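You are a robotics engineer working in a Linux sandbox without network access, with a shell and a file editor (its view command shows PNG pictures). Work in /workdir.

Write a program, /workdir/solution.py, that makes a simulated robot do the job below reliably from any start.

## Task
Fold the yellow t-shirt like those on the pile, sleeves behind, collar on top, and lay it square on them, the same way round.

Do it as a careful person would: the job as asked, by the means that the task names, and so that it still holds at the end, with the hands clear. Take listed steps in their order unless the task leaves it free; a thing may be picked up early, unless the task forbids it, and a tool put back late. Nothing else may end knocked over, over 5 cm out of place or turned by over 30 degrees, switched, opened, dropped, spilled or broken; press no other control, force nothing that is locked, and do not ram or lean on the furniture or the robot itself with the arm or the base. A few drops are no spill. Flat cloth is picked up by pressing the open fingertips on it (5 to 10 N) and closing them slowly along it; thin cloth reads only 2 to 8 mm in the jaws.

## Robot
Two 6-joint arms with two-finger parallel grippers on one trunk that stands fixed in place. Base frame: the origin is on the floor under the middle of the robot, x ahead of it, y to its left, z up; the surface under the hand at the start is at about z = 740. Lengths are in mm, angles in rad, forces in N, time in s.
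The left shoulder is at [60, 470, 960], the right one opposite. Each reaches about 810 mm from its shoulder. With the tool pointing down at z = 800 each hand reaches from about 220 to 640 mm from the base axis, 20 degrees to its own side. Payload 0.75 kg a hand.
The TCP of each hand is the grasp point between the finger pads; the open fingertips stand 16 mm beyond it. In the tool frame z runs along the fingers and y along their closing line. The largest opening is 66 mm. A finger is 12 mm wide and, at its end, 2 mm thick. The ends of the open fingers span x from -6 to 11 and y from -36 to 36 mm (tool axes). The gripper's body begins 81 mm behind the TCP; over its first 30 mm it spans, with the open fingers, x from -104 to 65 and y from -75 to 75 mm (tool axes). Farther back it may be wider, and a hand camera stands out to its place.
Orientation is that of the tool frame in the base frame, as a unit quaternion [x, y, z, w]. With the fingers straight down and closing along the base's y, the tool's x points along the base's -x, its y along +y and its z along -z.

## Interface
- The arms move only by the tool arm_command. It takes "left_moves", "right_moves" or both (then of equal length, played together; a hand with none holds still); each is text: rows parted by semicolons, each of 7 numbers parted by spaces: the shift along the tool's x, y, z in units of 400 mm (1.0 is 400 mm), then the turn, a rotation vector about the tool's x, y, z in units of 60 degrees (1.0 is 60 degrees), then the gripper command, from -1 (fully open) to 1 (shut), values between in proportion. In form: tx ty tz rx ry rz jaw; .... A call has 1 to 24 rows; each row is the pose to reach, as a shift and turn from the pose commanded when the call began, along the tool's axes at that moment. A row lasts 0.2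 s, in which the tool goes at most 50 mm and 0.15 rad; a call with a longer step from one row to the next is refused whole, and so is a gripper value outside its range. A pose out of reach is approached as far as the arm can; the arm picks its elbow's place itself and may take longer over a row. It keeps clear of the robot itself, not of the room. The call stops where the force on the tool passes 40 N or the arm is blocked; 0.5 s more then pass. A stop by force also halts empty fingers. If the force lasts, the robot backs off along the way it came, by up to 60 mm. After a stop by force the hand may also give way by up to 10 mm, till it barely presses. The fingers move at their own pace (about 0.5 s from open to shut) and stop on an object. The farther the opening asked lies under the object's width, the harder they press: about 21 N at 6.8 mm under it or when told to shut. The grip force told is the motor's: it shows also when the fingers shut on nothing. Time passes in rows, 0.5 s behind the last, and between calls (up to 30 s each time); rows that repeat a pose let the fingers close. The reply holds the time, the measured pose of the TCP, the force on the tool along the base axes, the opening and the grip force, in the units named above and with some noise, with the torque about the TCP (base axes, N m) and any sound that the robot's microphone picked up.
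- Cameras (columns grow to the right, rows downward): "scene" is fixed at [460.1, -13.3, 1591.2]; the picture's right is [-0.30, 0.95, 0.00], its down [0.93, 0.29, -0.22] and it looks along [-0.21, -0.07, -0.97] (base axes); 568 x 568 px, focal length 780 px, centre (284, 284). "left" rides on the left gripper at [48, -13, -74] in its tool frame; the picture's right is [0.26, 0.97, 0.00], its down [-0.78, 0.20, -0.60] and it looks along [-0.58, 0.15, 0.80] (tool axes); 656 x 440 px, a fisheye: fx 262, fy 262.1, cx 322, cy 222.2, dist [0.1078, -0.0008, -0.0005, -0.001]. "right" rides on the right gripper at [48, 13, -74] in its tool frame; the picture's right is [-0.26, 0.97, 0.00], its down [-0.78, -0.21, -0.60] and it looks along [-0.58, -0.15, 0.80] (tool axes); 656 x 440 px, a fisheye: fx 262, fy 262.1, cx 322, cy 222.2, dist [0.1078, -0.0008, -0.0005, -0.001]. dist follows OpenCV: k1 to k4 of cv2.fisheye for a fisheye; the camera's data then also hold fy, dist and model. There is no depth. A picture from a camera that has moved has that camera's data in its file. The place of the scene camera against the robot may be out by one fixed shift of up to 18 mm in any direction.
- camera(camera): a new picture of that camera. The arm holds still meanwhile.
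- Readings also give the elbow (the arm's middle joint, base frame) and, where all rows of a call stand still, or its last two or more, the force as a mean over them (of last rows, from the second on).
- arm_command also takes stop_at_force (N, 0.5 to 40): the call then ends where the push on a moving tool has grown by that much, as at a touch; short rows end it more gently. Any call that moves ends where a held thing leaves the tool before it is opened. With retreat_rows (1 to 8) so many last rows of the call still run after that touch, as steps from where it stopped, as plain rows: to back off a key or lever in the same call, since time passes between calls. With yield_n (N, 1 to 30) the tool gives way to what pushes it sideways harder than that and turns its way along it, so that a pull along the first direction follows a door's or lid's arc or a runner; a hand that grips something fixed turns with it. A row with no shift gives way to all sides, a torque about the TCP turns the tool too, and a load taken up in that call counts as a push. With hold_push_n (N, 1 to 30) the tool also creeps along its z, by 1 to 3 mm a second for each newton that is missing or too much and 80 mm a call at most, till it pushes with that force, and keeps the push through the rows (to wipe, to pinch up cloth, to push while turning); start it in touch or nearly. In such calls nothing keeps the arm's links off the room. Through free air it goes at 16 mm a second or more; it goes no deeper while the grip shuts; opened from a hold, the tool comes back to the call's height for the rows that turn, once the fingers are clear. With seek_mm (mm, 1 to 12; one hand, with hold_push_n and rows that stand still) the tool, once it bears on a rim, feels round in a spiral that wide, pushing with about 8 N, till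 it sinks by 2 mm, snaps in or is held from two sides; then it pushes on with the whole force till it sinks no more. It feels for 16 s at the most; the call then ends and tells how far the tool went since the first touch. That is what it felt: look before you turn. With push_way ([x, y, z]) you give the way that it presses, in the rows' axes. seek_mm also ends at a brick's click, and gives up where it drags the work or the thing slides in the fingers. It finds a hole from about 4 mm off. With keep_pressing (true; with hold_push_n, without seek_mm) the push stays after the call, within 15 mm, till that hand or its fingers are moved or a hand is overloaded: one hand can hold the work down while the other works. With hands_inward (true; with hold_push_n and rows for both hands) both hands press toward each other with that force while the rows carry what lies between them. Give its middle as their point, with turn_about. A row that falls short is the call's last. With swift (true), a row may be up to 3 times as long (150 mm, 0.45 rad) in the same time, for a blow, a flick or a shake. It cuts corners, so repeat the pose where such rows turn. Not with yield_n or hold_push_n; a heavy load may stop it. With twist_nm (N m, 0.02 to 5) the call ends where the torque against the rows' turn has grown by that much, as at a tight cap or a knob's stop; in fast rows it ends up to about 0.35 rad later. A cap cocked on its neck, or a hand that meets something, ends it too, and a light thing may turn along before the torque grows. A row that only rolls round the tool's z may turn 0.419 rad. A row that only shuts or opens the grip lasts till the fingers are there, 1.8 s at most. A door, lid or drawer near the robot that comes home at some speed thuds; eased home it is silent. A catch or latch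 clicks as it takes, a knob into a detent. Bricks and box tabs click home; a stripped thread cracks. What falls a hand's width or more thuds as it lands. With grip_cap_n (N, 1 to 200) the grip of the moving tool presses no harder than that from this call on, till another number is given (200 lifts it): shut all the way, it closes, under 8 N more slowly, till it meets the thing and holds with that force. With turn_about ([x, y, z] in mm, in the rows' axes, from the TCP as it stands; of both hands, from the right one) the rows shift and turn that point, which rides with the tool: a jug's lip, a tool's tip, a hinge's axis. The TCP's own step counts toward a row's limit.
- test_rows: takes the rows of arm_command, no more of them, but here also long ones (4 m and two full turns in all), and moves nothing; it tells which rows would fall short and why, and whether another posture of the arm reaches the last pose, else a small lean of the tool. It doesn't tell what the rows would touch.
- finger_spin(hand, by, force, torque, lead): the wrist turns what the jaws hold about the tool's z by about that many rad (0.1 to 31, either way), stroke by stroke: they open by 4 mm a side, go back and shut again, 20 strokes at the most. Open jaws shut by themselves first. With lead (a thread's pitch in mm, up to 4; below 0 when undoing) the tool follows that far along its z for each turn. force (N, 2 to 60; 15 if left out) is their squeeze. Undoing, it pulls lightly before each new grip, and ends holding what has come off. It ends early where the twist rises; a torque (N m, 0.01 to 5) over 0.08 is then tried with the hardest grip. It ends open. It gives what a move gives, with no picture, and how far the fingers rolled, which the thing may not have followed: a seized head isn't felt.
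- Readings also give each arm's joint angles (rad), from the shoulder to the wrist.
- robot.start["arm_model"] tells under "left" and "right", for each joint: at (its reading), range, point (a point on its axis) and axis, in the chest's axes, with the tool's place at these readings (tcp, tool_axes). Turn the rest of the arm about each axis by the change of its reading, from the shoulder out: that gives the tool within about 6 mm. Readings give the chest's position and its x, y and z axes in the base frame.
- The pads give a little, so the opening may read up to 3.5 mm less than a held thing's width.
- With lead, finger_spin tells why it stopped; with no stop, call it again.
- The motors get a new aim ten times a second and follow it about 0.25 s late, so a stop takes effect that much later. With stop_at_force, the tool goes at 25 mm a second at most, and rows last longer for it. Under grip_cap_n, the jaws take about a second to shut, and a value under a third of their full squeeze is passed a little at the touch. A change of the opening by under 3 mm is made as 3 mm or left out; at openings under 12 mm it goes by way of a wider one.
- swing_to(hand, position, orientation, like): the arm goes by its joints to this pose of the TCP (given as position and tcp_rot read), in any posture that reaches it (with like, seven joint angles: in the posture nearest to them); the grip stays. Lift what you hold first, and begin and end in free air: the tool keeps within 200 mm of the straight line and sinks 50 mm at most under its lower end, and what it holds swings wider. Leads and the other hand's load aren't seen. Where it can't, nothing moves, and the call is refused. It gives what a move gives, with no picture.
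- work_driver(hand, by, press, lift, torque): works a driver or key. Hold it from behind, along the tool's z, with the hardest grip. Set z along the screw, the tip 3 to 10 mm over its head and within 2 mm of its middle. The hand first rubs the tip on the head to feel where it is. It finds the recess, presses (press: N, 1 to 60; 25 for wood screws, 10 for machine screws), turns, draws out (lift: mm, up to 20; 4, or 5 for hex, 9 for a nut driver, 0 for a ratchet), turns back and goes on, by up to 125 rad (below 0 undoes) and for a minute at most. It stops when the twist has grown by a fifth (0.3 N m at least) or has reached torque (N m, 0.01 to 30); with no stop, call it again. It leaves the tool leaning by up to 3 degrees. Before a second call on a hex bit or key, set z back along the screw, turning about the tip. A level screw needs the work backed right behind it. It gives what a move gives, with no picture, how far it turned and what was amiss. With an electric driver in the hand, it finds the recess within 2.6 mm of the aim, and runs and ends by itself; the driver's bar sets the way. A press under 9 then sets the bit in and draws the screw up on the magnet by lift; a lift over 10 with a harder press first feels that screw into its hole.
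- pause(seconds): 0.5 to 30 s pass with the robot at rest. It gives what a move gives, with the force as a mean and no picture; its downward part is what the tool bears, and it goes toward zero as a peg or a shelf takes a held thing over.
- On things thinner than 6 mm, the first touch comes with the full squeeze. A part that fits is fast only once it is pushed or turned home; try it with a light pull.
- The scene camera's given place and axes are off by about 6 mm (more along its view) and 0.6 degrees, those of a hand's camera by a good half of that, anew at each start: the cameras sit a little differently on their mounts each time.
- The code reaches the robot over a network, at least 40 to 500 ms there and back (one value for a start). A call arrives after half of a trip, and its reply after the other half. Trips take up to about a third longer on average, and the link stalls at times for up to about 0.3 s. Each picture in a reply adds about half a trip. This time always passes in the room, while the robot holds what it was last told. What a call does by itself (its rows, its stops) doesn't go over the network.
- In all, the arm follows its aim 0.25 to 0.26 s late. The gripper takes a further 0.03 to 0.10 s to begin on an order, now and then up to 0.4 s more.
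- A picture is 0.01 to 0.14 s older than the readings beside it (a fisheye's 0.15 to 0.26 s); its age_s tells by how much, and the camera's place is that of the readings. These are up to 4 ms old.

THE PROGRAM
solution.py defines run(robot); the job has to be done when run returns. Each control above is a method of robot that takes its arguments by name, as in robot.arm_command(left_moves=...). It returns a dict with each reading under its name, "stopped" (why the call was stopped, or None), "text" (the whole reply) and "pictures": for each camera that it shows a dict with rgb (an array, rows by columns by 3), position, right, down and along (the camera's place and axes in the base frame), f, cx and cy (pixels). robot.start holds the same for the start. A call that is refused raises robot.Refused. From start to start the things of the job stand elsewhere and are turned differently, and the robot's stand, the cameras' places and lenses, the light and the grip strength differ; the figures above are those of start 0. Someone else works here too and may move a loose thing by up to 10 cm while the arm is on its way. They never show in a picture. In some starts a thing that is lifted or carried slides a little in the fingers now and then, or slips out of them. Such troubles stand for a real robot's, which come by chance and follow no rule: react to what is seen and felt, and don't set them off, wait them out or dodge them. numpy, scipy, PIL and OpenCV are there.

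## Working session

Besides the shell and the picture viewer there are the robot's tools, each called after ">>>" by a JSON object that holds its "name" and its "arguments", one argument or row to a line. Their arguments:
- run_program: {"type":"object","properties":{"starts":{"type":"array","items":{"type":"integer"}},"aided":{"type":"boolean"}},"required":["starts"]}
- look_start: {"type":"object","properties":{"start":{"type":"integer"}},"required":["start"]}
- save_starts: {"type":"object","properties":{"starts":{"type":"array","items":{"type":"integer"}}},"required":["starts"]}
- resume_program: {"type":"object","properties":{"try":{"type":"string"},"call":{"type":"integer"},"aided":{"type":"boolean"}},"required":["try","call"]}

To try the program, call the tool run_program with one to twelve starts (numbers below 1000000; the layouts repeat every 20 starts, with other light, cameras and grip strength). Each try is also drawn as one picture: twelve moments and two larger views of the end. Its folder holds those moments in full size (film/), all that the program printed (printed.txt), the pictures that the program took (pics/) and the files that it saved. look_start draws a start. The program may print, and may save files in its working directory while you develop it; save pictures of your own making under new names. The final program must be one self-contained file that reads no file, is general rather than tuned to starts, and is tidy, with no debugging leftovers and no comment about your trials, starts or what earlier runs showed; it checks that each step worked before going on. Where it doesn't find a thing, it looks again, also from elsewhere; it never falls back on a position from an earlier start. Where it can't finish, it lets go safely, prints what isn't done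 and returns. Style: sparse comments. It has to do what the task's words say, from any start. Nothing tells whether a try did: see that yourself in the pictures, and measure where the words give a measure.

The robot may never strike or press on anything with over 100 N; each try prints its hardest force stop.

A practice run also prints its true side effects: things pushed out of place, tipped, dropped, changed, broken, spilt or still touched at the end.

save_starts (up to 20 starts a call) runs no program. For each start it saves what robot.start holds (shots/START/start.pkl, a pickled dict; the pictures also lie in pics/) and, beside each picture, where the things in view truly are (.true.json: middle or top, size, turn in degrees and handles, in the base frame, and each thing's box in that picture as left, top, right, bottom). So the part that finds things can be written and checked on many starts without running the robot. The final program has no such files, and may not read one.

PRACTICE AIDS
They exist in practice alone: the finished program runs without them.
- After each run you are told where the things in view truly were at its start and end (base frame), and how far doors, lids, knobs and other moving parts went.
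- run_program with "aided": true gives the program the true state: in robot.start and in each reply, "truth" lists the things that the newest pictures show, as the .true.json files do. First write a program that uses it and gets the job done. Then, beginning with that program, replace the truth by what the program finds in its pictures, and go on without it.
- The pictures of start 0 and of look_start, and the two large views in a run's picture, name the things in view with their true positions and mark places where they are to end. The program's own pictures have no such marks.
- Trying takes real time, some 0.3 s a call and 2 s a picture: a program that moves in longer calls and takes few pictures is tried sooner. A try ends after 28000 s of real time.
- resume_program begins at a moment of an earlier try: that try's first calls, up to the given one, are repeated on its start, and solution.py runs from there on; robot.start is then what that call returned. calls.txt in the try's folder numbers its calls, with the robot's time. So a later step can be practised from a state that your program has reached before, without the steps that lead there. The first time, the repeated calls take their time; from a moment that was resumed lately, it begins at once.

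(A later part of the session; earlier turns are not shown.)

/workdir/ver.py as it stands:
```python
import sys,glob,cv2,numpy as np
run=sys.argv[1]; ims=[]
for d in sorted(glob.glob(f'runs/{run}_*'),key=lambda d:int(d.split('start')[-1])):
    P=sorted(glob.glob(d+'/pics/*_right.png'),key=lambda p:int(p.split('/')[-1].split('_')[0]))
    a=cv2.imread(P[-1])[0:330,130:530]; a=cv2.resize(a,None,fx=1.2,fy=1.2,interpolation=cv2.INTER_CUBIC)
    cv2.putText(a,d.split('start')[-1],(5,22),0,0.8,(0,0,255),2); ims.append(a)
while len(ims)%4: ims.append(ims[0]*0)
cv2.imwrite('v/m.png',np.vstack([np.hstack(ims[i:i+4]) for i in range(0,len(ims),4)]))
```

```bash
cd /workdir && sed -n 995,1336p solution.py
```

```text
# ---------------------------------------------------------------- the job

HEM_CORNER, SEAM, CUFF = vec(171.0, 0.0), vec(150.0, 398.0), vec(265.0, 331.0)
RING_TO_FOLD = 82.0
PATIENCE = 2400.0


class Sight:
    """The cloth on a level, as a survey shows it."""

    def __init__(self, views, z, mask, printed):
        self.views, self.z, self.mask, self.printed = views, z, mask, printed & mask

    def neck(self, toward):
        """The ring's pose, the collar's middle and the shading about them, if both show whole; else None."""
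        ring, share = find_ring(self.printed, toward)
        if share < 0.88:
            return None
        shade = shading(self.views, ring, self.z)
        collar, contrast = find_collar(shade)
        return (ring, ring.place(*collar), shade) if contrast > 0.02 else None

    def along(self, pose, asides):
        return np.array([extent(self.mask, pose.place(0, aside), pose.angle) for aside in asides]).T

    def across(self, pose, aheads):
        return np.array([extent(self.mask, pose.place(ahead, 0), pose.angle + 90) for ahead in aheads]).T


class Shirt:
    """The shirt, taken as lying flat but for one fold."""

    def __init__(self, sight):
        self.mask, self.field, self.area = sight.mask, Field(sight.mask, CORNER, CELL), sight.mask.sum() * CELL ** 2
        self.lie, self.misfit = fit_lie(sight.mask, sight.printed)
        shows = (sight.printed & (norm(GRID - self.lie.place(PRINT)) < 80)).sum() > 50
        self.face_up = shows == (self.lie.depth(PRINT) > 0)
        # Turns own points to the wearer's left and right side.
        self.left, self.right = (vec(side if self.face_up else -side, 1) for side in (1, -1))

    def for_hand(self, h, own, spot, most):
        """The spot, moved by up to most so that the hand reaches it; None if it can't, or would take a second layer there."""
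        main, flap = SHIRT(self.lie.layers(self.lie.place(own)))
        if self.misfit > 0.25 or (flap if self.lie.depth(own) > 0 else main) < 12 and abs(self.lie.depth(own)) > 50:
            return None
        spot = drawn_in(h, spot, most)
        return spot if spot is not None and self.field(spot) < -4 else None

    def corner(self, h, own, most=18):
        """Where a hand can take a corner of the hem or of a sleeve, or None."""
        narrow = -60 < self.lie.depth(own) < 0
        spot, inner = self.lie.place(np.array([own, own - (65 * np.sign(own[0]), -70 if own[1] < 100 else 6)]), narrow)
        pts = GRID[self.mask & (norm(GRID - spot) < 50 - narrow * self.lie.depth(own))]
        if len(pts) == 0:
            return None
        return self.for_hand(h, own, inside(self.mask, pts[np.argmax(pts @ (spot - inner))], 17.0), most)

    def left_side(self):
        """Spots on the front of the wearer's left side, at the hem for the left hand and at the shoulder for the right, or None."""
        seam, deep = SEAM * self.left, GRID[self.field.d < -12]
        left = self.corner('left', HEM_CORNER * self.left, 12)
        right = self.for_hand('right', seam, deep[np.argmin(norm(deep - locate(self.lie, self.field, seam)))], 36)
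        if self.misfit > 0.15 or left is None or right is None or self.face_up == (self.lie.depth(seam) < -50):
            return None
        line = left - right
        return {'left': (left, bearing(line)), 'right': (right, bearing(line))} if norm(line) > 300 and 15 < bearing(line) < 165 else None

    def hanging_point(self):
        """A hand, a corner to hang the shirt from and the bearing from it to the neck if that is known; None in a heap.

        From the wearer's right cuff in the right hand, the shirt comes down with its left side ready to be taken.
        From the left cuff in the left hand, it comes down with that right cuff free.
        """
        choices = [(h, self.corner(h, CUFF * side), bearing(self.lie.place((CUFF + (-17, 10)) * side) - self.lie.place(CUFF * side)))
                   for h, side in (('right', self.right), ('left', self.left), ('left', self.right), ('right', self.left))]
        if self.area > 60e3:
            tips = rim(self.mask, 6.0)
            a, b = tips[list(np.unravel_index(np.argmax(norm(tips - tips[:, None])), (len(tips),) * 2))]
            apex = inside(self.mask, tips[np.argmax(np.abs((tips - a) @ polar(bearing(b - a) + 90)))], 17.0)
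            choices += [(h, drawn_in(h, apex, 6), None) for h in HANDS]
        return next((choice for choice in choices if choice[1] is not None), None)


def within(values, low, high):
    return np.all((values > np.asarray(low)) & (values < np.asarray(high)))


def clear_front(sight):
    """The ring of a shirt that lies face up, its collar to the right and no sleeve on its front; else None."""
    neck = sight.neck(-90.0)
    return neck[0] if neck and (sight.across(neck[0], [22])[0] < -174 or not sleeve_on_front(neck[2])) else None


def middle_line(sight, ring):
    """Where to pinch the line that halves the shirt, if it lies open."""
    line = Pose(ring.place(-RING_TO_FOLD, 0), ring.angle)
    line.angle = shoulders_bearing(sight.mask, line) - 1.6
    hem, top = sight.along(line, (-110, 0, 110))
    line.middle = line.place((hem[1] + top[1]) / 6 + 1.5, 0)
    (near, near_sleeve), (far, far_sleeve) = sight.across(line, (0, 105))
    if not (abs(line.angle + 90) < 20 and within(vec(-near, far, far - near), (130, 130, 295), (190, 185, 358))
            and near_sleeve < -125 and far_sleeve > 215 and within(top - hem, (400, 435, 410), 472) and within(top, 180, 245)):
        return None
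    left, right = drawn_in('left', line.place(0, min(far, 175) - 24), 12), line.place(0, max(near, -175) + 24)
    if left is None or not pinchable('right', right):
        return None
    # The left hand faces a little outward, which keeps its wrist off the right one.
    return {'left': (left, line.angle + 75), 'right': (right, aim(line.angle + 90, -10))}


def print_height(views, pile, z):
    """How high the print on the pile lies, by the views that show it whole; z is a guess."""
    rows, places = [], []
    for v in views:
        ring, share = find_ring(one_from_above(v, z)[2] & (norm(GRID - pile.middle) < 130), pile.angle)
        if share > 0.8:
            rows.append(np.c_[np.eye(2), (v.at[:2] - ring.middle) / (z - v.at[2])])
            places.append(ring.middle)
    return z + np.linalg.lstsq(np.vstack(rows), np.hstack(places), rcond=None)[0][2] if len(rows) > 1 else z


def packet_fault(views, pile):
    """By how many mm the shirt on the pile misses what is asked of it; 0 if it is neat. The last view is from straight above."""
    z = PILE_TOP + 28
    neck = Sight(views[-1:], z, *from_above(views[-1:], z)).neck(pile.angle)
    outline = [pile.own(GRID[part]) for part in blobs(from_above(views, PILE_TOP + 14)[0]) if norm(GRID[part] - pile.middle).min() < 50]
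    if neck is None or not outline:
        return 99.0
    ring, collar, thickness = pile.own(neck[0].middle), pile.own(neck[1]), print_height(views, pile, z) - PILE_TOP
    return max(*over(np.abs(ring - (-33, 0)), (18, 14)), *over(np.abs(collar - (100, 0)), (18, 16)), over(thickness, 36),
               over(abs(wrap(neck[0].angle - pile.angle)), 10), *over(np.abs(outline[0]).max(0), PILE_HALF + 11))


def in_the_way(pile):
    return over(pile.corners()[..., 1].max(0), -215) + 0.1 * np.abs(pile.angle + 30)


def out_of_reach(pile):
    """How far the pile lies from where both hands get to its right side."""
    corner = pile.place(-98, -80)
    return (over(norm(corner - shoulder('left')[:2]), 670) + over(270, corner[..., 0]) + 0.5 * over(pile.middle[..., 0], 420)
            + over(np.abs(pile.angle + 45), 12))


class Job(Table):
    def __init__(self, robot):
        super().__init__(robot)
        self.halvings, self.layings, self.neat = 0, 0, False

    def look(self, z=TABLE + 4):
        """The shirt on the table."""
        for right, left in ((-130, 300), (-350, 450), (-30, 200)):
            views = self.survey(right, left)
            self.follow_pile(views)
            mask, printed = from_above(views, z, self.pile.solid())
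            parts = blobs(mask, 5000)
            if parts:
                return Sight(views, z, parts[0], printed)
        raise Trouble('the shirt is not to be seen')

    def out_of_time(self):
        """A shirt that is on the pile is only taken off while there is time to fold it anew."""
        return self.now['clock'] > PATIENCE - 600 * self.loaded

    # ------------------------------------------------------------ opening the shirt out

    def take_anywhere(self, mask):
        """Pinch the rim of a heap with the left hand, or else with the right one; returns the hand."""
        for h in HANDS:
            spot = outermost(h, mask, rim(mask), GRID[mask].mean(0), 24.0)
            if spot is not None:
                self.pinch({h: (spot, None)}, 50.0)
                return h
        raise Trouble('the shirt is out of reach')

    def stretch(self, shirt):
        """Hang the shirt from a corner, take its lowest point too and lay it down stretched between them."""
        h, corner, lead = shirt.hanging_point() or (self.take_anywhere(shirt.mask), None, None)
        for hung in range(5):
            if corner is not None:
                self.pinch({h: (corner, None)})
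            self.trail(h, lead)
            mask = self.look().mask
            hand, tips = self.tip(h)[:2], rim(mask, 4.0)
            behind = (hand - tips) @ unit(TRAILS[h][-1, :2] - TRAILS[h][0, :2])
            spots = {k: outermost(k, mask, tips[behind > behind.max() - 60], hand, 19.0) for k in HANDS}
            one_layer = corner is not None and self.width(h) < 4.5
            if spots[OTHER[h]] is not None and behind.max() > (310 if one_layer else 375) - 15 * hung:
                self.pinch({OTHER[h]: (spots[OTHER[h]], None)})
                return self.lay(vec(655, -205), 99, 1, 330)
            self.must({h: (at(TRAILS[h][-1], TABLE + 70),)})
            self.release([h], 45.0)
            h = 'right' if spots['left'] is None else 'left'
            corner, lead = spots[h], None
            if corner is None:
                return

    def open_out(self):
        """Work on the shirt until it lies ready for folding; returns where to pinch it."""
        lays = 0
        while not self.out_of_time():
            self.slide_pile(in_the_way)
            sight = self.look()
            ring = clear_front(sight)
            line = ring and middle_line(sight, ring)
            if line:
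                return line
            shirt = Shirt(sight)
            spots = shirt.left_side() if lays < 2 else None
            if spots:
                lays += 1
                self.pinch(spots)
                self.lay(vec(276, -105), 89, -1, 415, 402)
            else:
                lays = 0
                self.stretch(shirt)
        raise Trouble('the shirt does not open out')

    # ------------------------------------------------------------ folding

    def halve(self, line):
        """Lift the shirt by its middle line and drape it on the table, the hem's half under the collar's."""
        self.pinch(line, 44.0)
        span, turn = self.span() + 14, 45 - bearing(self.tip('left') - self.tip('right'))
        fold, r = Pose(vec(270, 154), -45.0), {h: Rot.from_euler('z', turn, degrees=True) * self.wish[h][1] for h in HANDS}

        def pose(ahead, up, less=0):
            return {h: (at(fold.place(ahead, (h == 'left') * (span - less)), TABLE + up), r[h]) for h in HANDS}

        lift = {h: (self.wish[h][0] + (0, 22 * SIDE[h], 70),) for h in HANDS}
        drape = [pose(*p) for p in ((150, 275), (310, 285), (300, 250), (180, 165), (90, 60), (45, 22), (12, 14))]
        # Each further draping draws the lower half out flatter.
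        for first, less in ((lift, 0), (pose(50, 110), 0), (pose(50, 110), 14)):
            self.together([first, *drape, pose(0, 10, less)], step=40, rest=1)
            self.check_hold()
        self.release(HANDS)
        self.halvings += 1

    def measure_half(self, slack):
        """The halved shirt's outline, its middle with the bearing of its collar, and its length."""
        sight = self.look(TABLE + 8)
        neck = sight.neck(-45.0)
        if neck is None:
            raise Trouble('the halved shirt does not show its collar and print')
        ring, collar, asides = neck[0].middle, neck[1], np.linspace(-100.0, 100.0, 9)
        axis = Pose((ring + collar) / 2, bearing(collar - ring))
        skew = -np.degrees(np.polyfit(asides, sight.along(axis, asides)[0], 1)[0]) - 2
        axis.angle += skew / 2
        (back, front), sides = sight.along(axis, asides), np.abs(sight.across(axis, (-115, -45, 30)))
        lengths, hem = front - back, front[4] - axis.own(collar)[0]
        fault = max(2 * (abs(skew) - 5.5), np.ptp(back) - 18, lengths.max() - 254, 212 - lengths.min(), np.ptp(lengths) - 26, hem - 30,
                    122 - sides.min(), sides.max() - 290, abs(axis.own(ring)[0] - back[4] - RING_TO_FOLD - 3) - 15, abs(axis.angle + 45) - 25)
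        if fault > slack:
            raise Trouble('the shirt is not halved evenly')
        return sight.mask, Pose(axis.place((back.mean() + front[4]) / 2, 0), axis.angle), front[4] - back.mean()

    def fold_sides(self, half, length):
        """Hang the halved shirt from its right side's fold line and lay it on the pile so that both sides come under it."""
        line = {'left': (22 - length / 2, -104.0), 'right': (182 - length / 2, -100.0)}
        r = {'left': aim(0, 25), 'right': aim(180, 22)}
        # At the collar's end the pinch has to catch the hem's half too.
        self.pinch({h: (half.place(*line[h]), Rot.from_euler('z', half.angle, degrees=True) * r[h]) for h in HANDS}, 50.0, TABLE + 2, ['right'])
        if self.width('right') < LAYERS:
            raise Trouble('the fingers do not catch all layers')
        ahead = {h: half.own(self.tip(h)[:2])[0] + 2 - 5 * SIDE[h] for h in HANDS}

        def over_pile(aside, up):
            return {h: (at(self.pile.place(ahead[h], aside - 3 * SIDE[h]), PILE_TOP + up),
                        Rot.from_euler('z', self.pile.angle, degrees=True) * r[h]) for h in HANDS}

        self.together([{h: (at(self.wish[h][0][:2] + aside * polar(half.angle + 90), z),) for h in HANDS}
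                       for aside, z in ((20, TABLE + 80), (120, PILE_TOP + 330))] + [over_pile(-53, 365)], rest=3)
        self.check_hold()
        self.loaded = True
        self.together([over_pile(155, 157)], step=35, rest=1)
        self.together([over_pile(*p) for p in ((100, 167), (32, 129), (-51, 50), (-89, 24))], step=30, rest=1)
        self.release(HANDS)
        self.layings += 1

    def check_packet(self, slack):
        """Look at the shirt on the pile; each further laying is judged a little more mildly."""
        pile = self.pile
        views = self.survey(min(pile.middle[1] - 30, -130))
        self.must({'right': (at(pile.middle + 45 * polar(-30), 1120), aim(150))}, step=49, rest=1)
        views.append(self.view('right'))
        self.must({'right': (vec(330, pile.middle[1], 1150), aim(0))}, step=49)
        mask = from_above(views, PILE_TOP + 10)[0]
        self.pile = fit_pile(mask, pile)[0]
        fault = packet_fault(views, self.pile if slack else pile)
        self.neat = fault < slack + 2 * self.layings
        if not self.neat:
            raise Trouble('the shirt does not lie neatly on the pile')

    def take_off(self):
        """Lift a badly laid shirt off the pile and put it down beside it."""
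        beside = blobs(from_above(self.survey(), TABLE + 4, self.pile.solid())[0], 9000)
        if beside:
            self.take_anywhere(beside[0])
        else:
            spot = self.pile.place(-40, 20)
            self.pinch({'left' if pinchable('left', spot) else 'right': (spot, None)}, 50.0, PILE_TOP + 14)
        self.let_go()
        self.loaded = False
        self.see_pile(self.pile)

    def fold_onto_pile(self):
        if not self.neat:
            if self.loaded:
                self.take_off()
            self.halve(self.open_out())
            mask = self.measure_half(min(2 * self.halvings, 7))[0]
            self.see_pile(self.pile)
            self.slide_pile(out_of_reach, mask)
            self.fold_sides(*self.measure_half(12)[1:])
            self.check_packet(0)
        self.return_pile()
        self.check_packet(10)

    def manage(self, step, tries):
        """Run a step; after trouble, let go and begin it again. Returns whether it worked."""
        for _ in range(tries):
            try:
                step()
                return True
            except (Trouble, ValueError, self.robot.Refused) as trouble:
                print('Trouble:', trouble)
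                self.let_go()
            if self.out_of_time():
                break
        return False


def run(robot):
    job = Job(robot)
    if not (job.manage(job.calibrate, 2) and job.manage(job.find_pile, 2)):
        print('Not done: the pile was not found, so the shirt is not folded.')
    elif job.manage(job.fold_onto_pile, 20):
        print('Done: the shirt lies folded on the pile.')
    else:
        print('Not done: the shirt does not lie neatly folded on the pile.')
        if not job.manage(job.return_pile, 3):
            print('Not done: the pile is not back in its place.')
```

```bash
cd /workdir && python - <<'E'
import cv2,numpy as np,glob
ims=[]
d='runs/059_start114'
for n in ['332_left','333_right','335_left','336_right','342_left','343_right','345_right']:
    a=cv2.imread(f'{d}/pics/{n}.png'); print(n,a.shape)
    cv2.putText(a,n,(5,22),0,0.8,(0,0,255),2); ims.append(a)
f=cv2.imread(f'{d}/film/11_557s.png'); print(f.shape)
f=cv2.resize(f[0:300,248:568],(656,440+175),interpolation=cv2.INTER_CUBIC)[60:500]
ims.append(f)
cv2.imwrite('v/c114.png',np.vstack([np.hstack(ims[i:i+2]) for i in range(0,8,2)]))
E
ls; ls src; tail -20 runs/059_start114/calls.txt | cut -c1-200
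```

```text
332_left (440, 656, 3)
333_right (440, 656, 3)
335_left (440, 656, 3)
336_right (440, 656, 3)
342_left (440, 656, 3)
343_right (440, 656, 3)
345_right (440, 656, 3)
(400, 640, 3)
build.py
cal2.py
cmp.py
dev.py
dry.py
dry2.py
dry3.py
dry4.py
dry5.py
ends.py
err.py
exp
fin.py
h2.py
h3.py
h4.py
h5.py
h6.py
h7.py
h8.py
hang.py
hstat.py
mkres.py
mock.py
mock6.py
mockr.py
mont.py
old
pics
prep.py
pstat.py
recs.py
runs
shots
show.py
solution.py
src
stages.py
start0
t1.py
t10.py
t11.py
t12.py
t13.py
t14.py
t15.py
t2.py
t3.py
t4.py
t5.py
t6.py
t7.py
t8.py
t9.py
tools.py
v
ver.py
a_base.py
b_cam.py
c_arms.py
d_map.py
e_shape.py
f_hands.py
g_pile.py
h_job.py
285 529.9 s arm_command
286 530.0 s camera
287 530.1 s camera
288 534.5 s arm_command
289 537.7 s arm_command
290 540.9 s arm_command
291 541.0 s camera
292 541.2 s camera
293 542.9 s arm_command
294 542.9 s camera
295 543.1 s camera
296 545.1 s arm_command
297 545.1 s camera
298 545.3 s camera
299 547.0 s arm_command
300 547.0 s camera
301 547.2 s camera
302 552.4 s arm_command
303 552.4 s camera
304 557.3 s arm_command
```

View /workdir/v/c114.png

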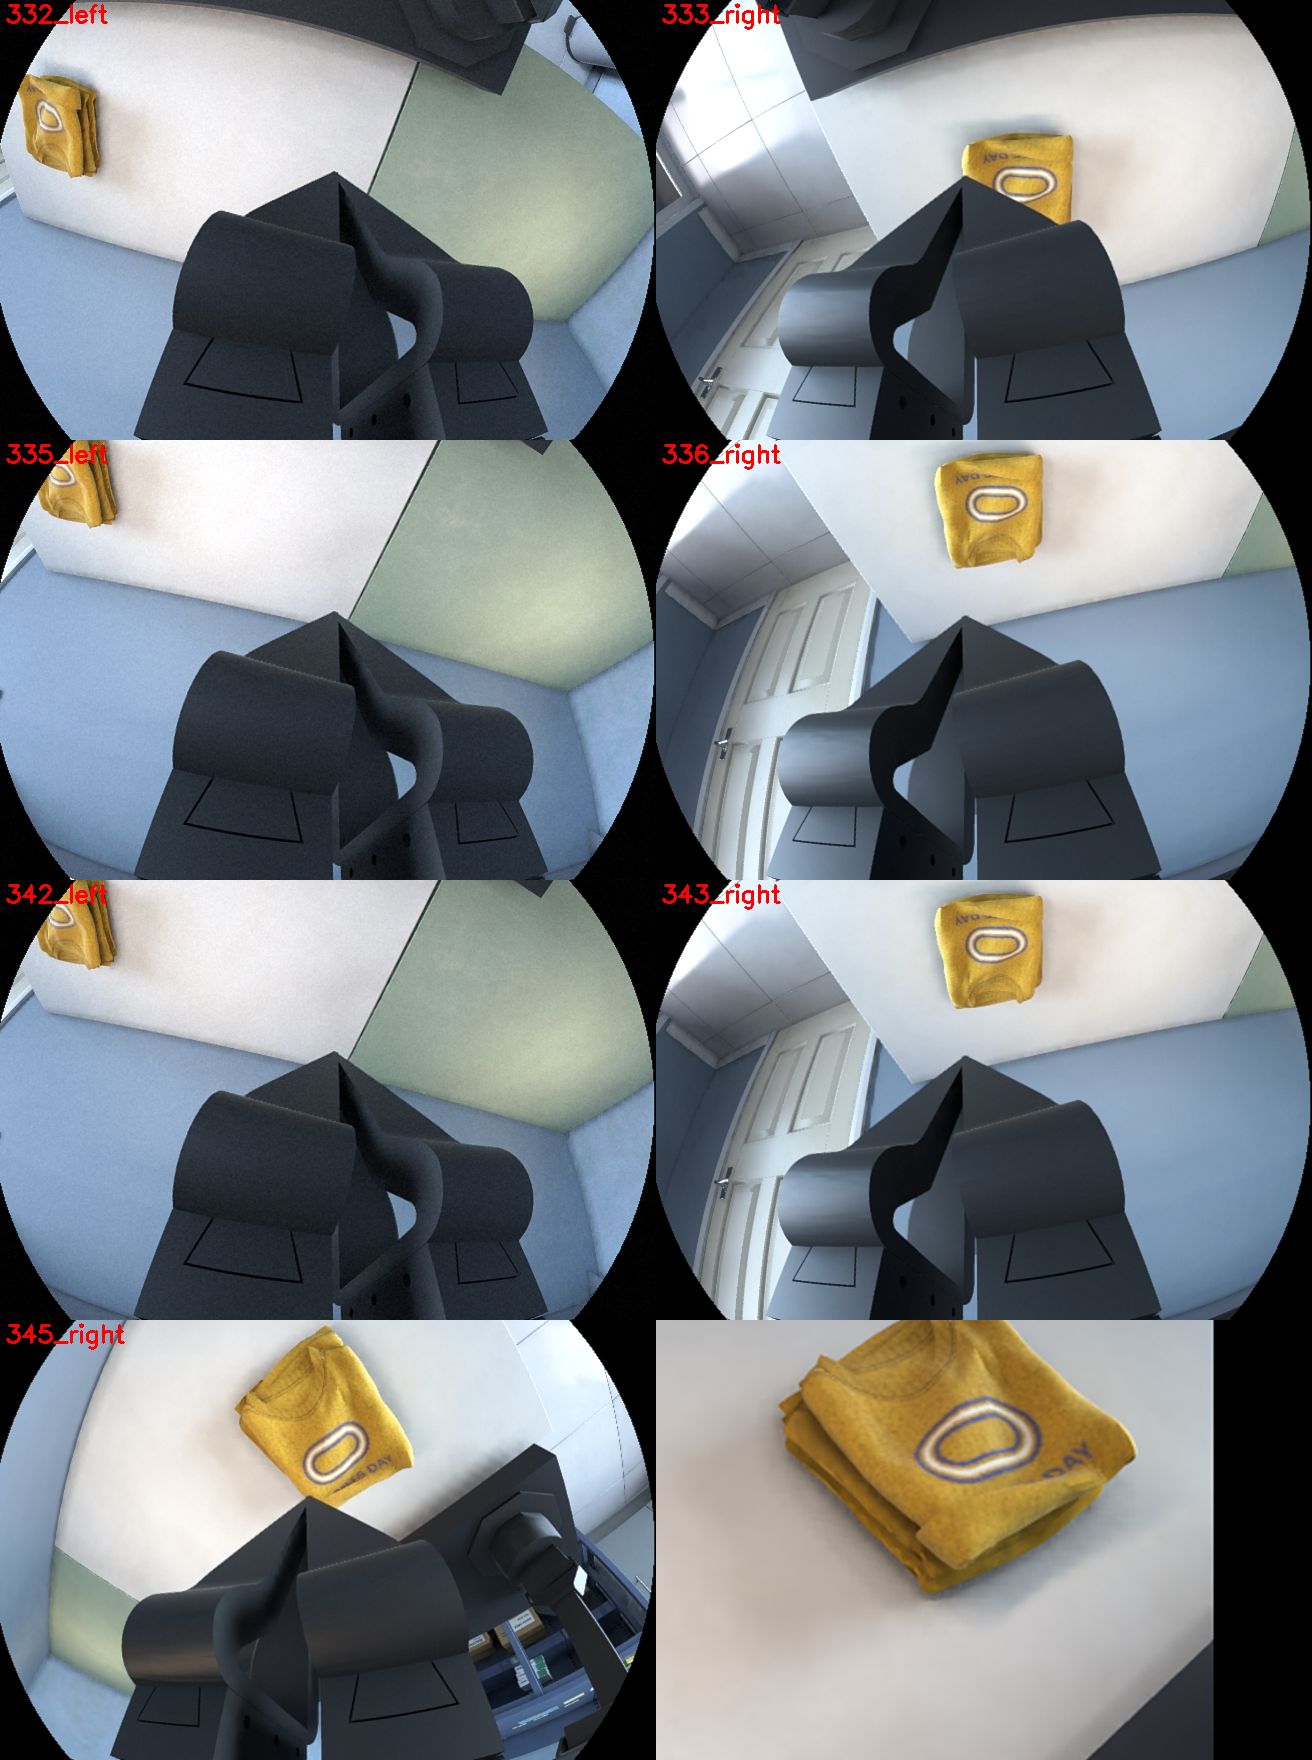

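```bash
cd /workdir; nproc; for d in runs/05[3-9]_*; do echo "$d $(stat -c %y $d/solution.py | cut -c6-19) $(stat -c %y $d/film.png | cut -c6-19) $(tail -1 $d/calls.txt | cut -c1-22) pics=$(ls $d/pics | wc -l)"; done; ls -la --time-style=full-iso old | tail -20
```

```text
2
runs/053_start40 12-26 09:12:55 01-01 00:00:00 237 502.6 s swing_to pics=154
runs/053_start41 12-26 09:11:58 01-01 00:00:00 239 453.5 s swing_to pics=158
runs/053_start42 12-26 09:13:15 01-01 00:00:00 220 403.2 s camera pics=176
runs/053_start43 12-26 09:13:18 01-01 00:00:00 250 510.2 s arm_comman pics=198
runs/053_start44 12-26 09:11:57 01-01 00:00:00 263 511.9 s arm_comman pics=206
runs/053_start45 12-26 09:13:17 01-01 00:00:00 242 438.9 s swing_to pics=150
runs/053_start46 12-26 09:11:33 01-01 00:00:00 220 386.9 s arm_comman pics=186
runs/053_start47 12-26 09:11:30 01-01 00:00:00 223 492.6 s swing_to pics=142
runs/053_start48 12-26 09:11:59 01-01 00:00:00 217 438.1 s arm_comman pics=190
runs/053_start49 12-26 09:12:57 01-01 00:00:00 250 448.8 s swing_to pics=166
runs/053_start50 12-26 09:11:58 01-01 00:00:00 259 462.4 s camera pics=192
runs/053_start51 12-26 09:13:18 01-01 00:00:00 244 457.1 s camera pics=166
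runs/054_start49 12-26 10:15:45 01-01 00:00:00 37 5.3 s test_rows pics=6
runs/055_start52 12-26 10:20:32 01-01 00:00:00 448 828.0 s camera pics=308
runs/055_start53 12-26 10:19:22 01-01 00:00:00 391 768.1 s camera pics=242
runs/055_start54 12-26 10:19:20 01-01 00:00:00 185 338.0 s arm_comman pics=170
runs/055_start55 12-26 10:19:19 01-01 00:00:00 351 708.7 s swing_to pics=194
runs/055_start56 12-26 10:19:19 01-01 00:00:00 263 536.4 s arm_comman pics=206
runs/055_start57 12-26 10:20:33 01-01 00:00:00 335 727.9 s swing_to pics=194
runs/055_start58 12-26 10:19:22 01-01 00:00:00 254 508.4 s arm_comman pics=206
runs/055_start59 12-26 10:20:32 01-01 00:00:00 249 521.0 s arm_comman pics=198
runs/055_start60 12-26 10:20:33 01-01 00:00:00 399 795.0 s arm_comman pics=270
runs/055_start61 12-26 10:20:30 01-01 00:00:00 353 703.3 s arm_comman pics=254
runs/055_start62 12-26 10:20:32 01-01 00:00:00 382 783.9 s swing_to pics=230
runs/055_start63 12-26 10:19:19 01-01 00:00:00 197 375.1 s arm_comman pics=166
runs/056_start64 12-26 11:47:26 01-01 00:00:00 408 916.5 s arm_comman pics=320
runs/056_start65 12-26 11:47:29 01-01 00:00:00 209 397.3 s arm_comman pics=182
runs/056_start66 12-26 11:48:01 01-01 00:00:00 461 860.0 s camera pics=308
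runs/056_start67 12-26 11:47:57 01-01 00:00:00 211 373.3 s arm_comman pics=182
runs/056_start68 12-26 11:48:00 01-01 00:00:00 388 792.7 s camera pics=258
runs/056_start69 12-26 11:47:28 01-01 00:00:00 327 698.2 s arm_comman pics=230
runs/056_start70 12-26 11:47:28 01-01 00:00:00 290 591.0 s arm_comman pics=222
runs/056_start71 12-26 11:47:59 01-01 00:00:00 384 747.6 s camera pics=230
runs/056_start72 12-26 11:48:00 01-01 00:00:00 391 722.2 s arm_comman pics=270
runs/056_start73 12-26 11:47:28 01-01 00:00:00 367 771.8 s camera pics=230
runs/056_start75 12-26 11:47:29 01-01 00:00:00 374 794.2 s swing_to pics=230
runs/056_start77 12-26 11:48:01 01-01 00:00:00 210 409.6 s arm_comman pics=182
runs/057_start80 12-26 13:06:05 01-01 00:00:00 257 488.1 s swing_to pics=158
runs/057_start81 12-26 13:06:10 01-01 00:00:00 188 427.8 s swing_to pics=126
runs/057_start82 12-26 13:06:09 01-01 00:00:00 254 494.0 s camera pics=180
runs/057_start83 12-26 13:06:09 01-01 00:00:00 315 600.3 s arm_comman pics=222
runs/057_start84 12-26 13:05:14 01-01 00:00:00 194 355.5 s arm_comman pics=170
runs/057_start85 12-26 13:05:14 01-01 00:00:00 257 548.3 s swing_to pics=158
runs/057_start86 12-26 13:06:10 01-01 00:00:00 240 433.4 s arm_comman pics=190
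runs/057_start87 12-26 13:05:52 01-01 00:00:00 189 424.1 s swing_to pics=130
runs/057_start88 12-26 13:05:16 01-01 00:00:00 218 429.8 s camera pics=146
runs/057_start89 12-26 13:05:14 01-01 00:00:00 265 496.4 s arm_comman pics=198
runs/057_start90 12-26 13:05:13 01-01 00:00:00 256 485.6 s arm_comman pics=194
runs/057_start91 12-26 13:05:15 01-01 00:00:00 234 495.9 s camera pics=154
runs/058_start100 12-26 14:13:48 01-01 00:00:00 221 429.9 s arm_comman pics=190
runs/058_start101 12-26 14:13:48 01-01 00:00:00 214 472.7 s arm_comman pics=182
runs/058_start102 12-26 14:13:45 01-01 00:00:00 725 1610.5 s arm_comma pics=418
runs/058_start103 12-26 14:13:48 01-01 00:00:00 739 1532.1 s camera pics=378
runs/058_start92 12-26 14:12:26 01-01 00:00:00 199 394.5 s arm_comman pics=178
runs/058_start93 12-26 14:13:46 01-01 00:00:00 710 1564.8 s camera pics=420
runs/058_start94 12-26 14:12:25 01-01 00:00:00 717 1573.4 s swing_to pics=366
runs/058_start95 12-26 14:12:24 01-01 00:00:00 531 1204.8 s arm_comma pics=360
runs/058_start96 12-26 14:12:20 01-01 00:00:00 187 406.8 s arm_comman pics=170
runs/058_start97 12-26 14:12:26 01-01 00:00:00 680 1583.2 s arm_comma pics=444
runs/058_start98 12-26 14:13:43 01-01 00:00:00 682 1545.0 s swing_to pics=350
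runs/058_start99 12-26 14:12:26 01-01 00:00:00 191 385.0 s arm_comman pics=170
runs/059_start104 12-26 17:35:09 01-01 00:00:00 466 977.3 s arm_comman pics=348
runs/059_start105 12-26 17:32:41 01-01 00:00:00 486 1056.3 s arm_comma pics=314
runs/059_start106 12-26 17:35:51 01-01 00:00:00 215 460.6 s arm_comman pics=182
runs/059_start107 12-26 17:35:46 01-01 00:00:00 891 2127.4 s arm_comma pics=532
runs/059_start108 12-26 17:32:38 01-01 00:00:00 451 815.8 s arm_comman pics=340
runs/059_start109 12-26 17:35:50 01-01 00:00:00 1145 2518.6 s camera pics=612
runs/059_start110 12-26 17:35:52 01-01 00:00:00 214 468.6 s arm_comman pics=182
runs/059_start111 12-26 17:32:41 01-01 00:00:00 269 542.0 s arm_comman pics=214
runs/059_start112 12-26 17:32:26 01-01 00:00:00 205 389.1 s arm_comman pics=186
runs/059_start113 12-26 17:35:49 01-01 00:00:00 418 932.3 s arm_comman pics=294
runs/059_start114 12-26 17:32:38 01-01 00:00:00 304 557.3 s arm_comman pics=226
runs/059_start115 12-26 17:32:41 01-01 00:00:00 355 791.5 s arm_comman pics=246
total 196
drwxr-xr-x 10 agent agent  4096 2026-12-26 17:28:44.154469313 +0000 .
drwxr-xr-x 10 agent agent  4096 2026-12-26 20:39:19.701955755 +0000 ..
-rw-r--r--  1 agent agent  2949 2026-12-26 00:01:22.793291448 +0000 cal1.py
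-rw-r--r--  1 agent agent  1449 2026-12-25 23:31:58.706840517 +0000 cam.py
-rw-r--r--  1 agent agent  7951 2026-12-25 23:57:42.441675235 +0000 core0.py
-rw-r--r--  1 agent agent  3669 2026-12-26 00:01:22.791875890 +0000 edges.py
-rw-r--r--  1 agent agent 64308 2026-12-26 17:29:20.620634564 +0000 final059.py
-rw-r--r--  1 agent agent 16804 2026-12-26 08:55:53.734236425 +0000 h_job050.py
-rw-r--r--  1 agent agent 49942 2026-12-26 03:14:36.932770768 +0000 sol026.py
drwxr-xr-x  2 agent agent  4096 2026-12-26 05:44:24.284128641 +0000 src026
drwxr-xr-x  2 agent agent  4096 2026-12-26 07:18:51.714486668 +0000 src046
drwxr-xr-x  2 agent agent  4096 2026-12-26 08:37:44.159307127 +0000 src048
drwxr-xr-x  2 agent agent  4096 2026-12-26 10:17:54.017451135 +0000 src053
drwxr-xr-x  2 agent agent  4096 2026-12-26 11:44:35.175798101 +0000 src055
drwxr-xr-x  2 agent agent  4096 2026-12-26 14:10:10.516744162 +0000 src057
drwxr-xr-x  2 agent agent  4096 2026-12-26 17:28:44.153491226 +0000 src059
drwxr-xr-x  2 agent agent  4096 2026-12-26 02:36:18.984100996 +0000 src2
```

```bash
cd /workdir && python ver.py 059 && cat build.py && sed -n 411,535p solution.py && sed -n 600,665p solution.py
```

```text
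import sys,glob,re
# build.py final | build.py dev [exp file]
parts=[open(f).read() for f in sorted(glob.glob('/workdir/src/[a-z]_*.py'))]
s=''.join(parts)
if sys.argv[1]=='final':
    s=''.join(l for l in s.splitlines(True) if not l.rstrip().endswith('#dev'))
else:
    s+=open('/workdir/dev.py').read()
    for f in sys.argv[2:]: s+=open(f).read()
open('/workdir/solution.py','w').write(s)
print(len(s.splitlines()),'lines')
# ---------------------------------------------------------------- the table from above

CELL = 3.0
CORNER = vec(120.0, -780.0)
GRID = CORNER + CELL * np.dstack(np.indices((285, 520)))
RING = 24.5


def disc(radius):
    n = int(radius / CELL)
    return (norm(np.dstack(np.indices((2 * n + 1,) * 2)) - n) <= n + 0.3).astype(np.uint8)


def morph(mask, operation, radius):
    return cv2.morphologyEx(mask.astype(np.uint8), operation, disc(radius)) > 0


def blobs(mask, least=2000.0):
    labels, _ = ndimage.label(mask, np.ones((3, 3)))
    areas = np.bincount(labels[mask], minlength=1) * CELL ** 2
    return [labels == k for k in np.argsort(-areas) if areas[k] > least]


def one_from_above(view, z, hidden=None):
    """What a view shows of the level z: the places that it covers, cloth, and the white stripe of the print's ring.

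    hidden: the corners of a thing to leave out.
    """
    shown = view.shown.copy()
    if hidden is not None:
        cv2.fillConvexPoly(shown, cv2.convexHull(np.int32(view.pixel(hidden))), 0)
    px = np.float32(view.pixel(np.dstack([GRID, np.full(GRID.shape[:2], z)])))
    plain, shown, blue = (cv2.remap(np.float32(m), px, None, cv2.INTER_LINEAR) for m in (view.cloth, shown, view.rgb[..., 2]))
    plain, shown = plain > 0.5, shown > 0.5
    blue = np.where(shown, blue, 255) + 10
    thin = (blue > 1.7 * cv2.morphologyEx(blue, cv2.MORPH_OPEN, disc(13.0))) & shown & ~plain & morph(plain, cv2.MORPH_DILATE, 18.0)
    stripe = np.any([plain & False] + blobs(thin, 350.0), 0)
    return shown, ndimage.binary_fill_holes(morph(plain | morph(stripe, cv2.MORPH_DILATE, 7.0), cv2.MORPH_CLOSE, 9.0)), stripe


def from_above(views, z, hidden=None):
    """Where on the level z there is cloth in every view that shows the place, and where it bears the stripe."""
    shown, cloth, stripe = np.moveaxis([one_from_above(v, z, hidden) for v in views], 1, 0)
    mask = morph(ndimage.binary_fill_holes((shown & cloth).any(0) & ~(shown & ~cloth).any(0)), cv2.MORPH_OPEN, 3.0)
    return mask, mask & (2 * stripe.sum(0) >= np.maximum(shown.sum(0), 1))


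def off_ring(ahead, aside):
    return np.hypot(over(np.abs(aside), RING), ahead) - RING


def find_ring(printed, toward):
    """The pose of the print's ring, with the bearing nearest toward, and the share of the ring that shows in place."""
    pts = GRID[printed]
    if len(pts) < 80:
        return None, 0.0

    def misses(x):
        return off_ring(*Pose(x[:2], x[2]).own(pts).T)

    fits = [optimize.least_squares(misses, vec(*pts.mean(0), toward + turn), loss='soft_l1', f_scale=3.0) for turn in (-60, 0, 60)]
    x = min(fits, key=lambda fit: fit.cost).x
    ring, out = Pose(x[:2], toward + wrap(x[2] - toward, 180.0)), polar(np.arange(5.0, 360.0, 10.0))
    line = RING * np.vstack([out + np.sign(out) * (0, 1), [(v, u) for v in (-1, 1) for u in np.linspace(-1, 1, 12)]])
    return ring, (norm(ring.own(pts)[:, None] - line).min(0) < 4.5).mean()


def rectangle(mask):
    """Middle, bearing of the long side, length and width of the least rectangle round a mask."""
    middle, (a, b), angle = cv2.minAreaRect(np.float32(GRID[mask]))
    return vec(*middle), angle + 90.0 * (a < b), max(a, b), min(a, b)


def extent(mask, p, angle, half=9.0):
    """How far a mask reaches back and forth from p along a bearing."""
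    pts = (GRID[mask] - p) @ frame(angle).T
    run = pts[np.abs(pts[:, 1]) < half, 0]
    return (run.min() - CELL / 2, run.max() + CELL / 2) if len(run) else (0.0, 0.0)


def inside(mask, tip, by):
    """A point a little way into the cloth from a tip of it."""
    pts = GRID[mask]
    return tip + by * unit(pts[norm(pts - tip) < 40].mean(0) - tip)


def shading(views, ring, z):
    """How much lighter or darker the plain cloth is than close by, as a function of places (ahead, aside) about the ring."""
    corner = vec(-80.0, -140.0)
    spots = ring.place(*np.moveaxis(corner + 2.0 * np.dstack(np.indices((140, 141))), -1, 0))
    total, weights = 0.0, 1e-9
    for v in views:
        px = np.float32(v.pixel(np.dstack([spots, np.full(spots.shape[:2], z)])))
        grey, cloth = (cv2.remap(np.float32(m), px, None, cv2.INTER_LINEAR) for m in (np.log(v.rgb[..., :2].mean(2) + 5), v.shown & v.cloth))
        cloth = cv2.erode(np.float32(cloth > 0.99), np.ones((3, 3)))
        weight = cloth * (500 / norm(v.at - at(spots[90, 70], z))) ** 6
        total += weight * (grey - cv2.GaussianBlur(grey * cloth, (0, 0), 9) / (cv2.GaussianBlur(cloth, (0, 0), 9) + 1e-6))
        weights += weight
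    shade = ndimage.gaussian_filter(np.clip(total / weights, -0.05, 0.05), 1.0)
    return lambda pts: sample(shade, (pts - corner)[..., ::-1] / 2)


def find_collar(shade):
    """The middle of the collar's top, from the darker U of its ribbing beyond the ring, and the U's contrast."""
    ahead, aside, turn, width = (a.reshape(-1, 1) for a in np.meshgrid(
        np.arange(66.0, 88, 2), np.arange(-26.0, 27, 2), np.arange(-21.0, 22, 3), (0.85, 1.0)))
    apex, u = Pose(np.stack([ahead, aside], -1), turn), np.linspace(-52.0, 52.0, 21)

    def along_band(out):
        slope = 0.032 * u
        return shade(apex.place(0.016 * u * u - out / np.hypot(1, slope), u * width + out * slope / np.hypot(1, slope))).mean(1)

    contrast = (0.7 * along_band(12.0) + 0.3 * along_band(-13.0) - (along_band(3.0) + along_band(-3.0)) / 2
                - 2e-5 * (turn[:, 0] - aside[:, 0] / 2) ** 2)
    best = np.argmax(contrast)
    return apex.place(60.0, 0.0)[best, 0], contrast[best]


def sleeve_on_front(shade):
    """Whether the edge of a sleeve runs from the right shoulder down toward the ring."""
    ahead, slope, u = np.meshgrid(np.arange(40.0, 112, 2), np.arange(0.2, 0.95, 0.1), np.arange(-32.0, 33, 4), indexing='ij')
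    lines = shade(np.stack([ahead + slope * u, -85 - u], -1)).mean(2)
    return np.abs(lines[5:] - lines[:-5]).max() > 0.045


    def off_print(self, pts):
        return np.abs(off_ring(*(self.layers(pts) - PRINT).T[::-1])).min(-1)


@lru_cache
def some_lies():
    """Points beside a fold; and for many lies their slant, offset and shift along the fold, the points covered and the print's place."""
    strip, lies = np.dstack(np.meshgrid(np.arange(-340.0, 341, 12), np.arange(6.0, 580, 12))).reshape(-1, 2), []
    for slant in np.arange(0.0, 360.0, 6.0):
        for offset in np.arange(0.0, 12 - ((POLYGON - MIDDLE) @ polar(slant + 90)).min(), 12.0):
            shift = strip[Lie(slant, offset, 0, 0, 0).distance(strip) < 0, 0].mean()
            lie = Lie(slant, offset, 0, -shift, 0)
            lies.append(((slant, offset, shift), lie.distance(strip) < 0, lie.place(PRINT)))
    return (strip, *map(np.float32, zip(*lies)))


def fit_lie(mask, printed):
    """The lie that best explains a mask and the print on it, and the share of the area that it leaves unexplained."""
    field, edge, stripe = Field(mask, CORNER, CELL), rim(mask), GRID[printed][::8]
    strip, folds, shapes, prints = some_lies()
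    hull = cv2.approxPolyDP(cv2.convexHull(np.float32(edge)), 12.0, True)[:, 0].astype(float)
    sides, centre, guesses = np.roll(hull, -1, 0) - hull, GRID[mask].mean(0), []
    for k in np.argsort(-norm(sides))[:3]:
        axes = frame(bearing(sides[k]))
        origin = centre + (np.percentile((edge - centre) @ axes[1], 4)) * axes[1]
        wrong = np.abs(shapes - np.float32(field(origin + strip @ axes) < 0)).sum(1)
        if len(stripe):
            wrong += over(norm(origin + prints @ axes - stripe.mean(0)), 35)
        guesses += [(wrong[i], vec(*folds[i, :2], bearing(sides[k]), *(origin - folds[i, 2] * axes[0]))) for i in np.argsort(wrong)[:25]]
    starts = []
    for _, x in sorted(guesses, key=lambda g: g[0]):
        if len(starts) < 8 and all(abs(wrap(x[0] - s[0])) > 13 or abs(wrap(x[2] - s[2])) > 13 or abs(x[1] - s[1]) > 40 for s in starts):
            starts.append(x)

    def misses(x):
        lie = Lie(*x)
        return np.r_[lie.distance(edge), np.maximum(field(lie.place(OUTLINE)), 0.0), lie.off_print(stripe)]

    fits = [Lie(*optimize.least_squares(misses, x, loss='soft_l1', f_scale=5.0, x_scale=(1, 4, 1, 4, 4), max_nfev=25).x) for x in starts]
    wrong = [((lie.distance(GRID[::2, ::2]) < 0) != mask[::2, ::2]).sum() / mask[::2, ::2].sum() for lie in fits]
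    best = np.argmin([share + over(lie.off_print(stripe), 15).sum() / (500 * len(stripe) + 1) for share, lie in zip(wrong, fits)])
    return fits[best], wrong[best]


def locate(lie, field, own, radius=190.0):
    """Where a point of the shirt lies, by the outline near it."""
    side = 1.0 if lie.depth(own) >= 0 else -1.0
    spot, pts = lie.place(own), lie.place(OUTLINE)
    near = (norm(OUTLINE - own) < radius) & (lie.depth(OUTLINE) * side > 10) & (lie.distance(pts) > -4)
    if near.sum() < 6:
        return spot
    arms, weight = pts[near] - spot, 1.2 - norm(OUTLINE[near] - own) / radius

    def misses(x):
        return np.r_[field(spot + x[:2] + arms @ frame(x[2])) * weight, x * (0.08, 0.08, 0.3)]

    return spot + optimize.least_squares(misses, np.zeros(3), loss='soft_l1', f_scale=3.0, max_nfev=25).x[:2]


def shoulders_bearing(mask, guess):
    """The bearing of the shirt's collar by the outline of its shoulders; guess is the pose of its middle."""
    field, (aside, ahead) = Field(mask, CORNER, CELL), (OUTLINE[(OUTLINE[:, 1] > 380) & (np.abs(OUTLINE[:, 0]) < 145)] - MIDDLE).T
    return optimize.least_squares(lambda x: field(Pose(x[:2], x[2]).place(ahead, aside)), vec(*guess.middle, guess.angle),
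                                  loss='soft_l1', f_scale=3.0, x_scale=(3, 3, 1)).x[2]
```

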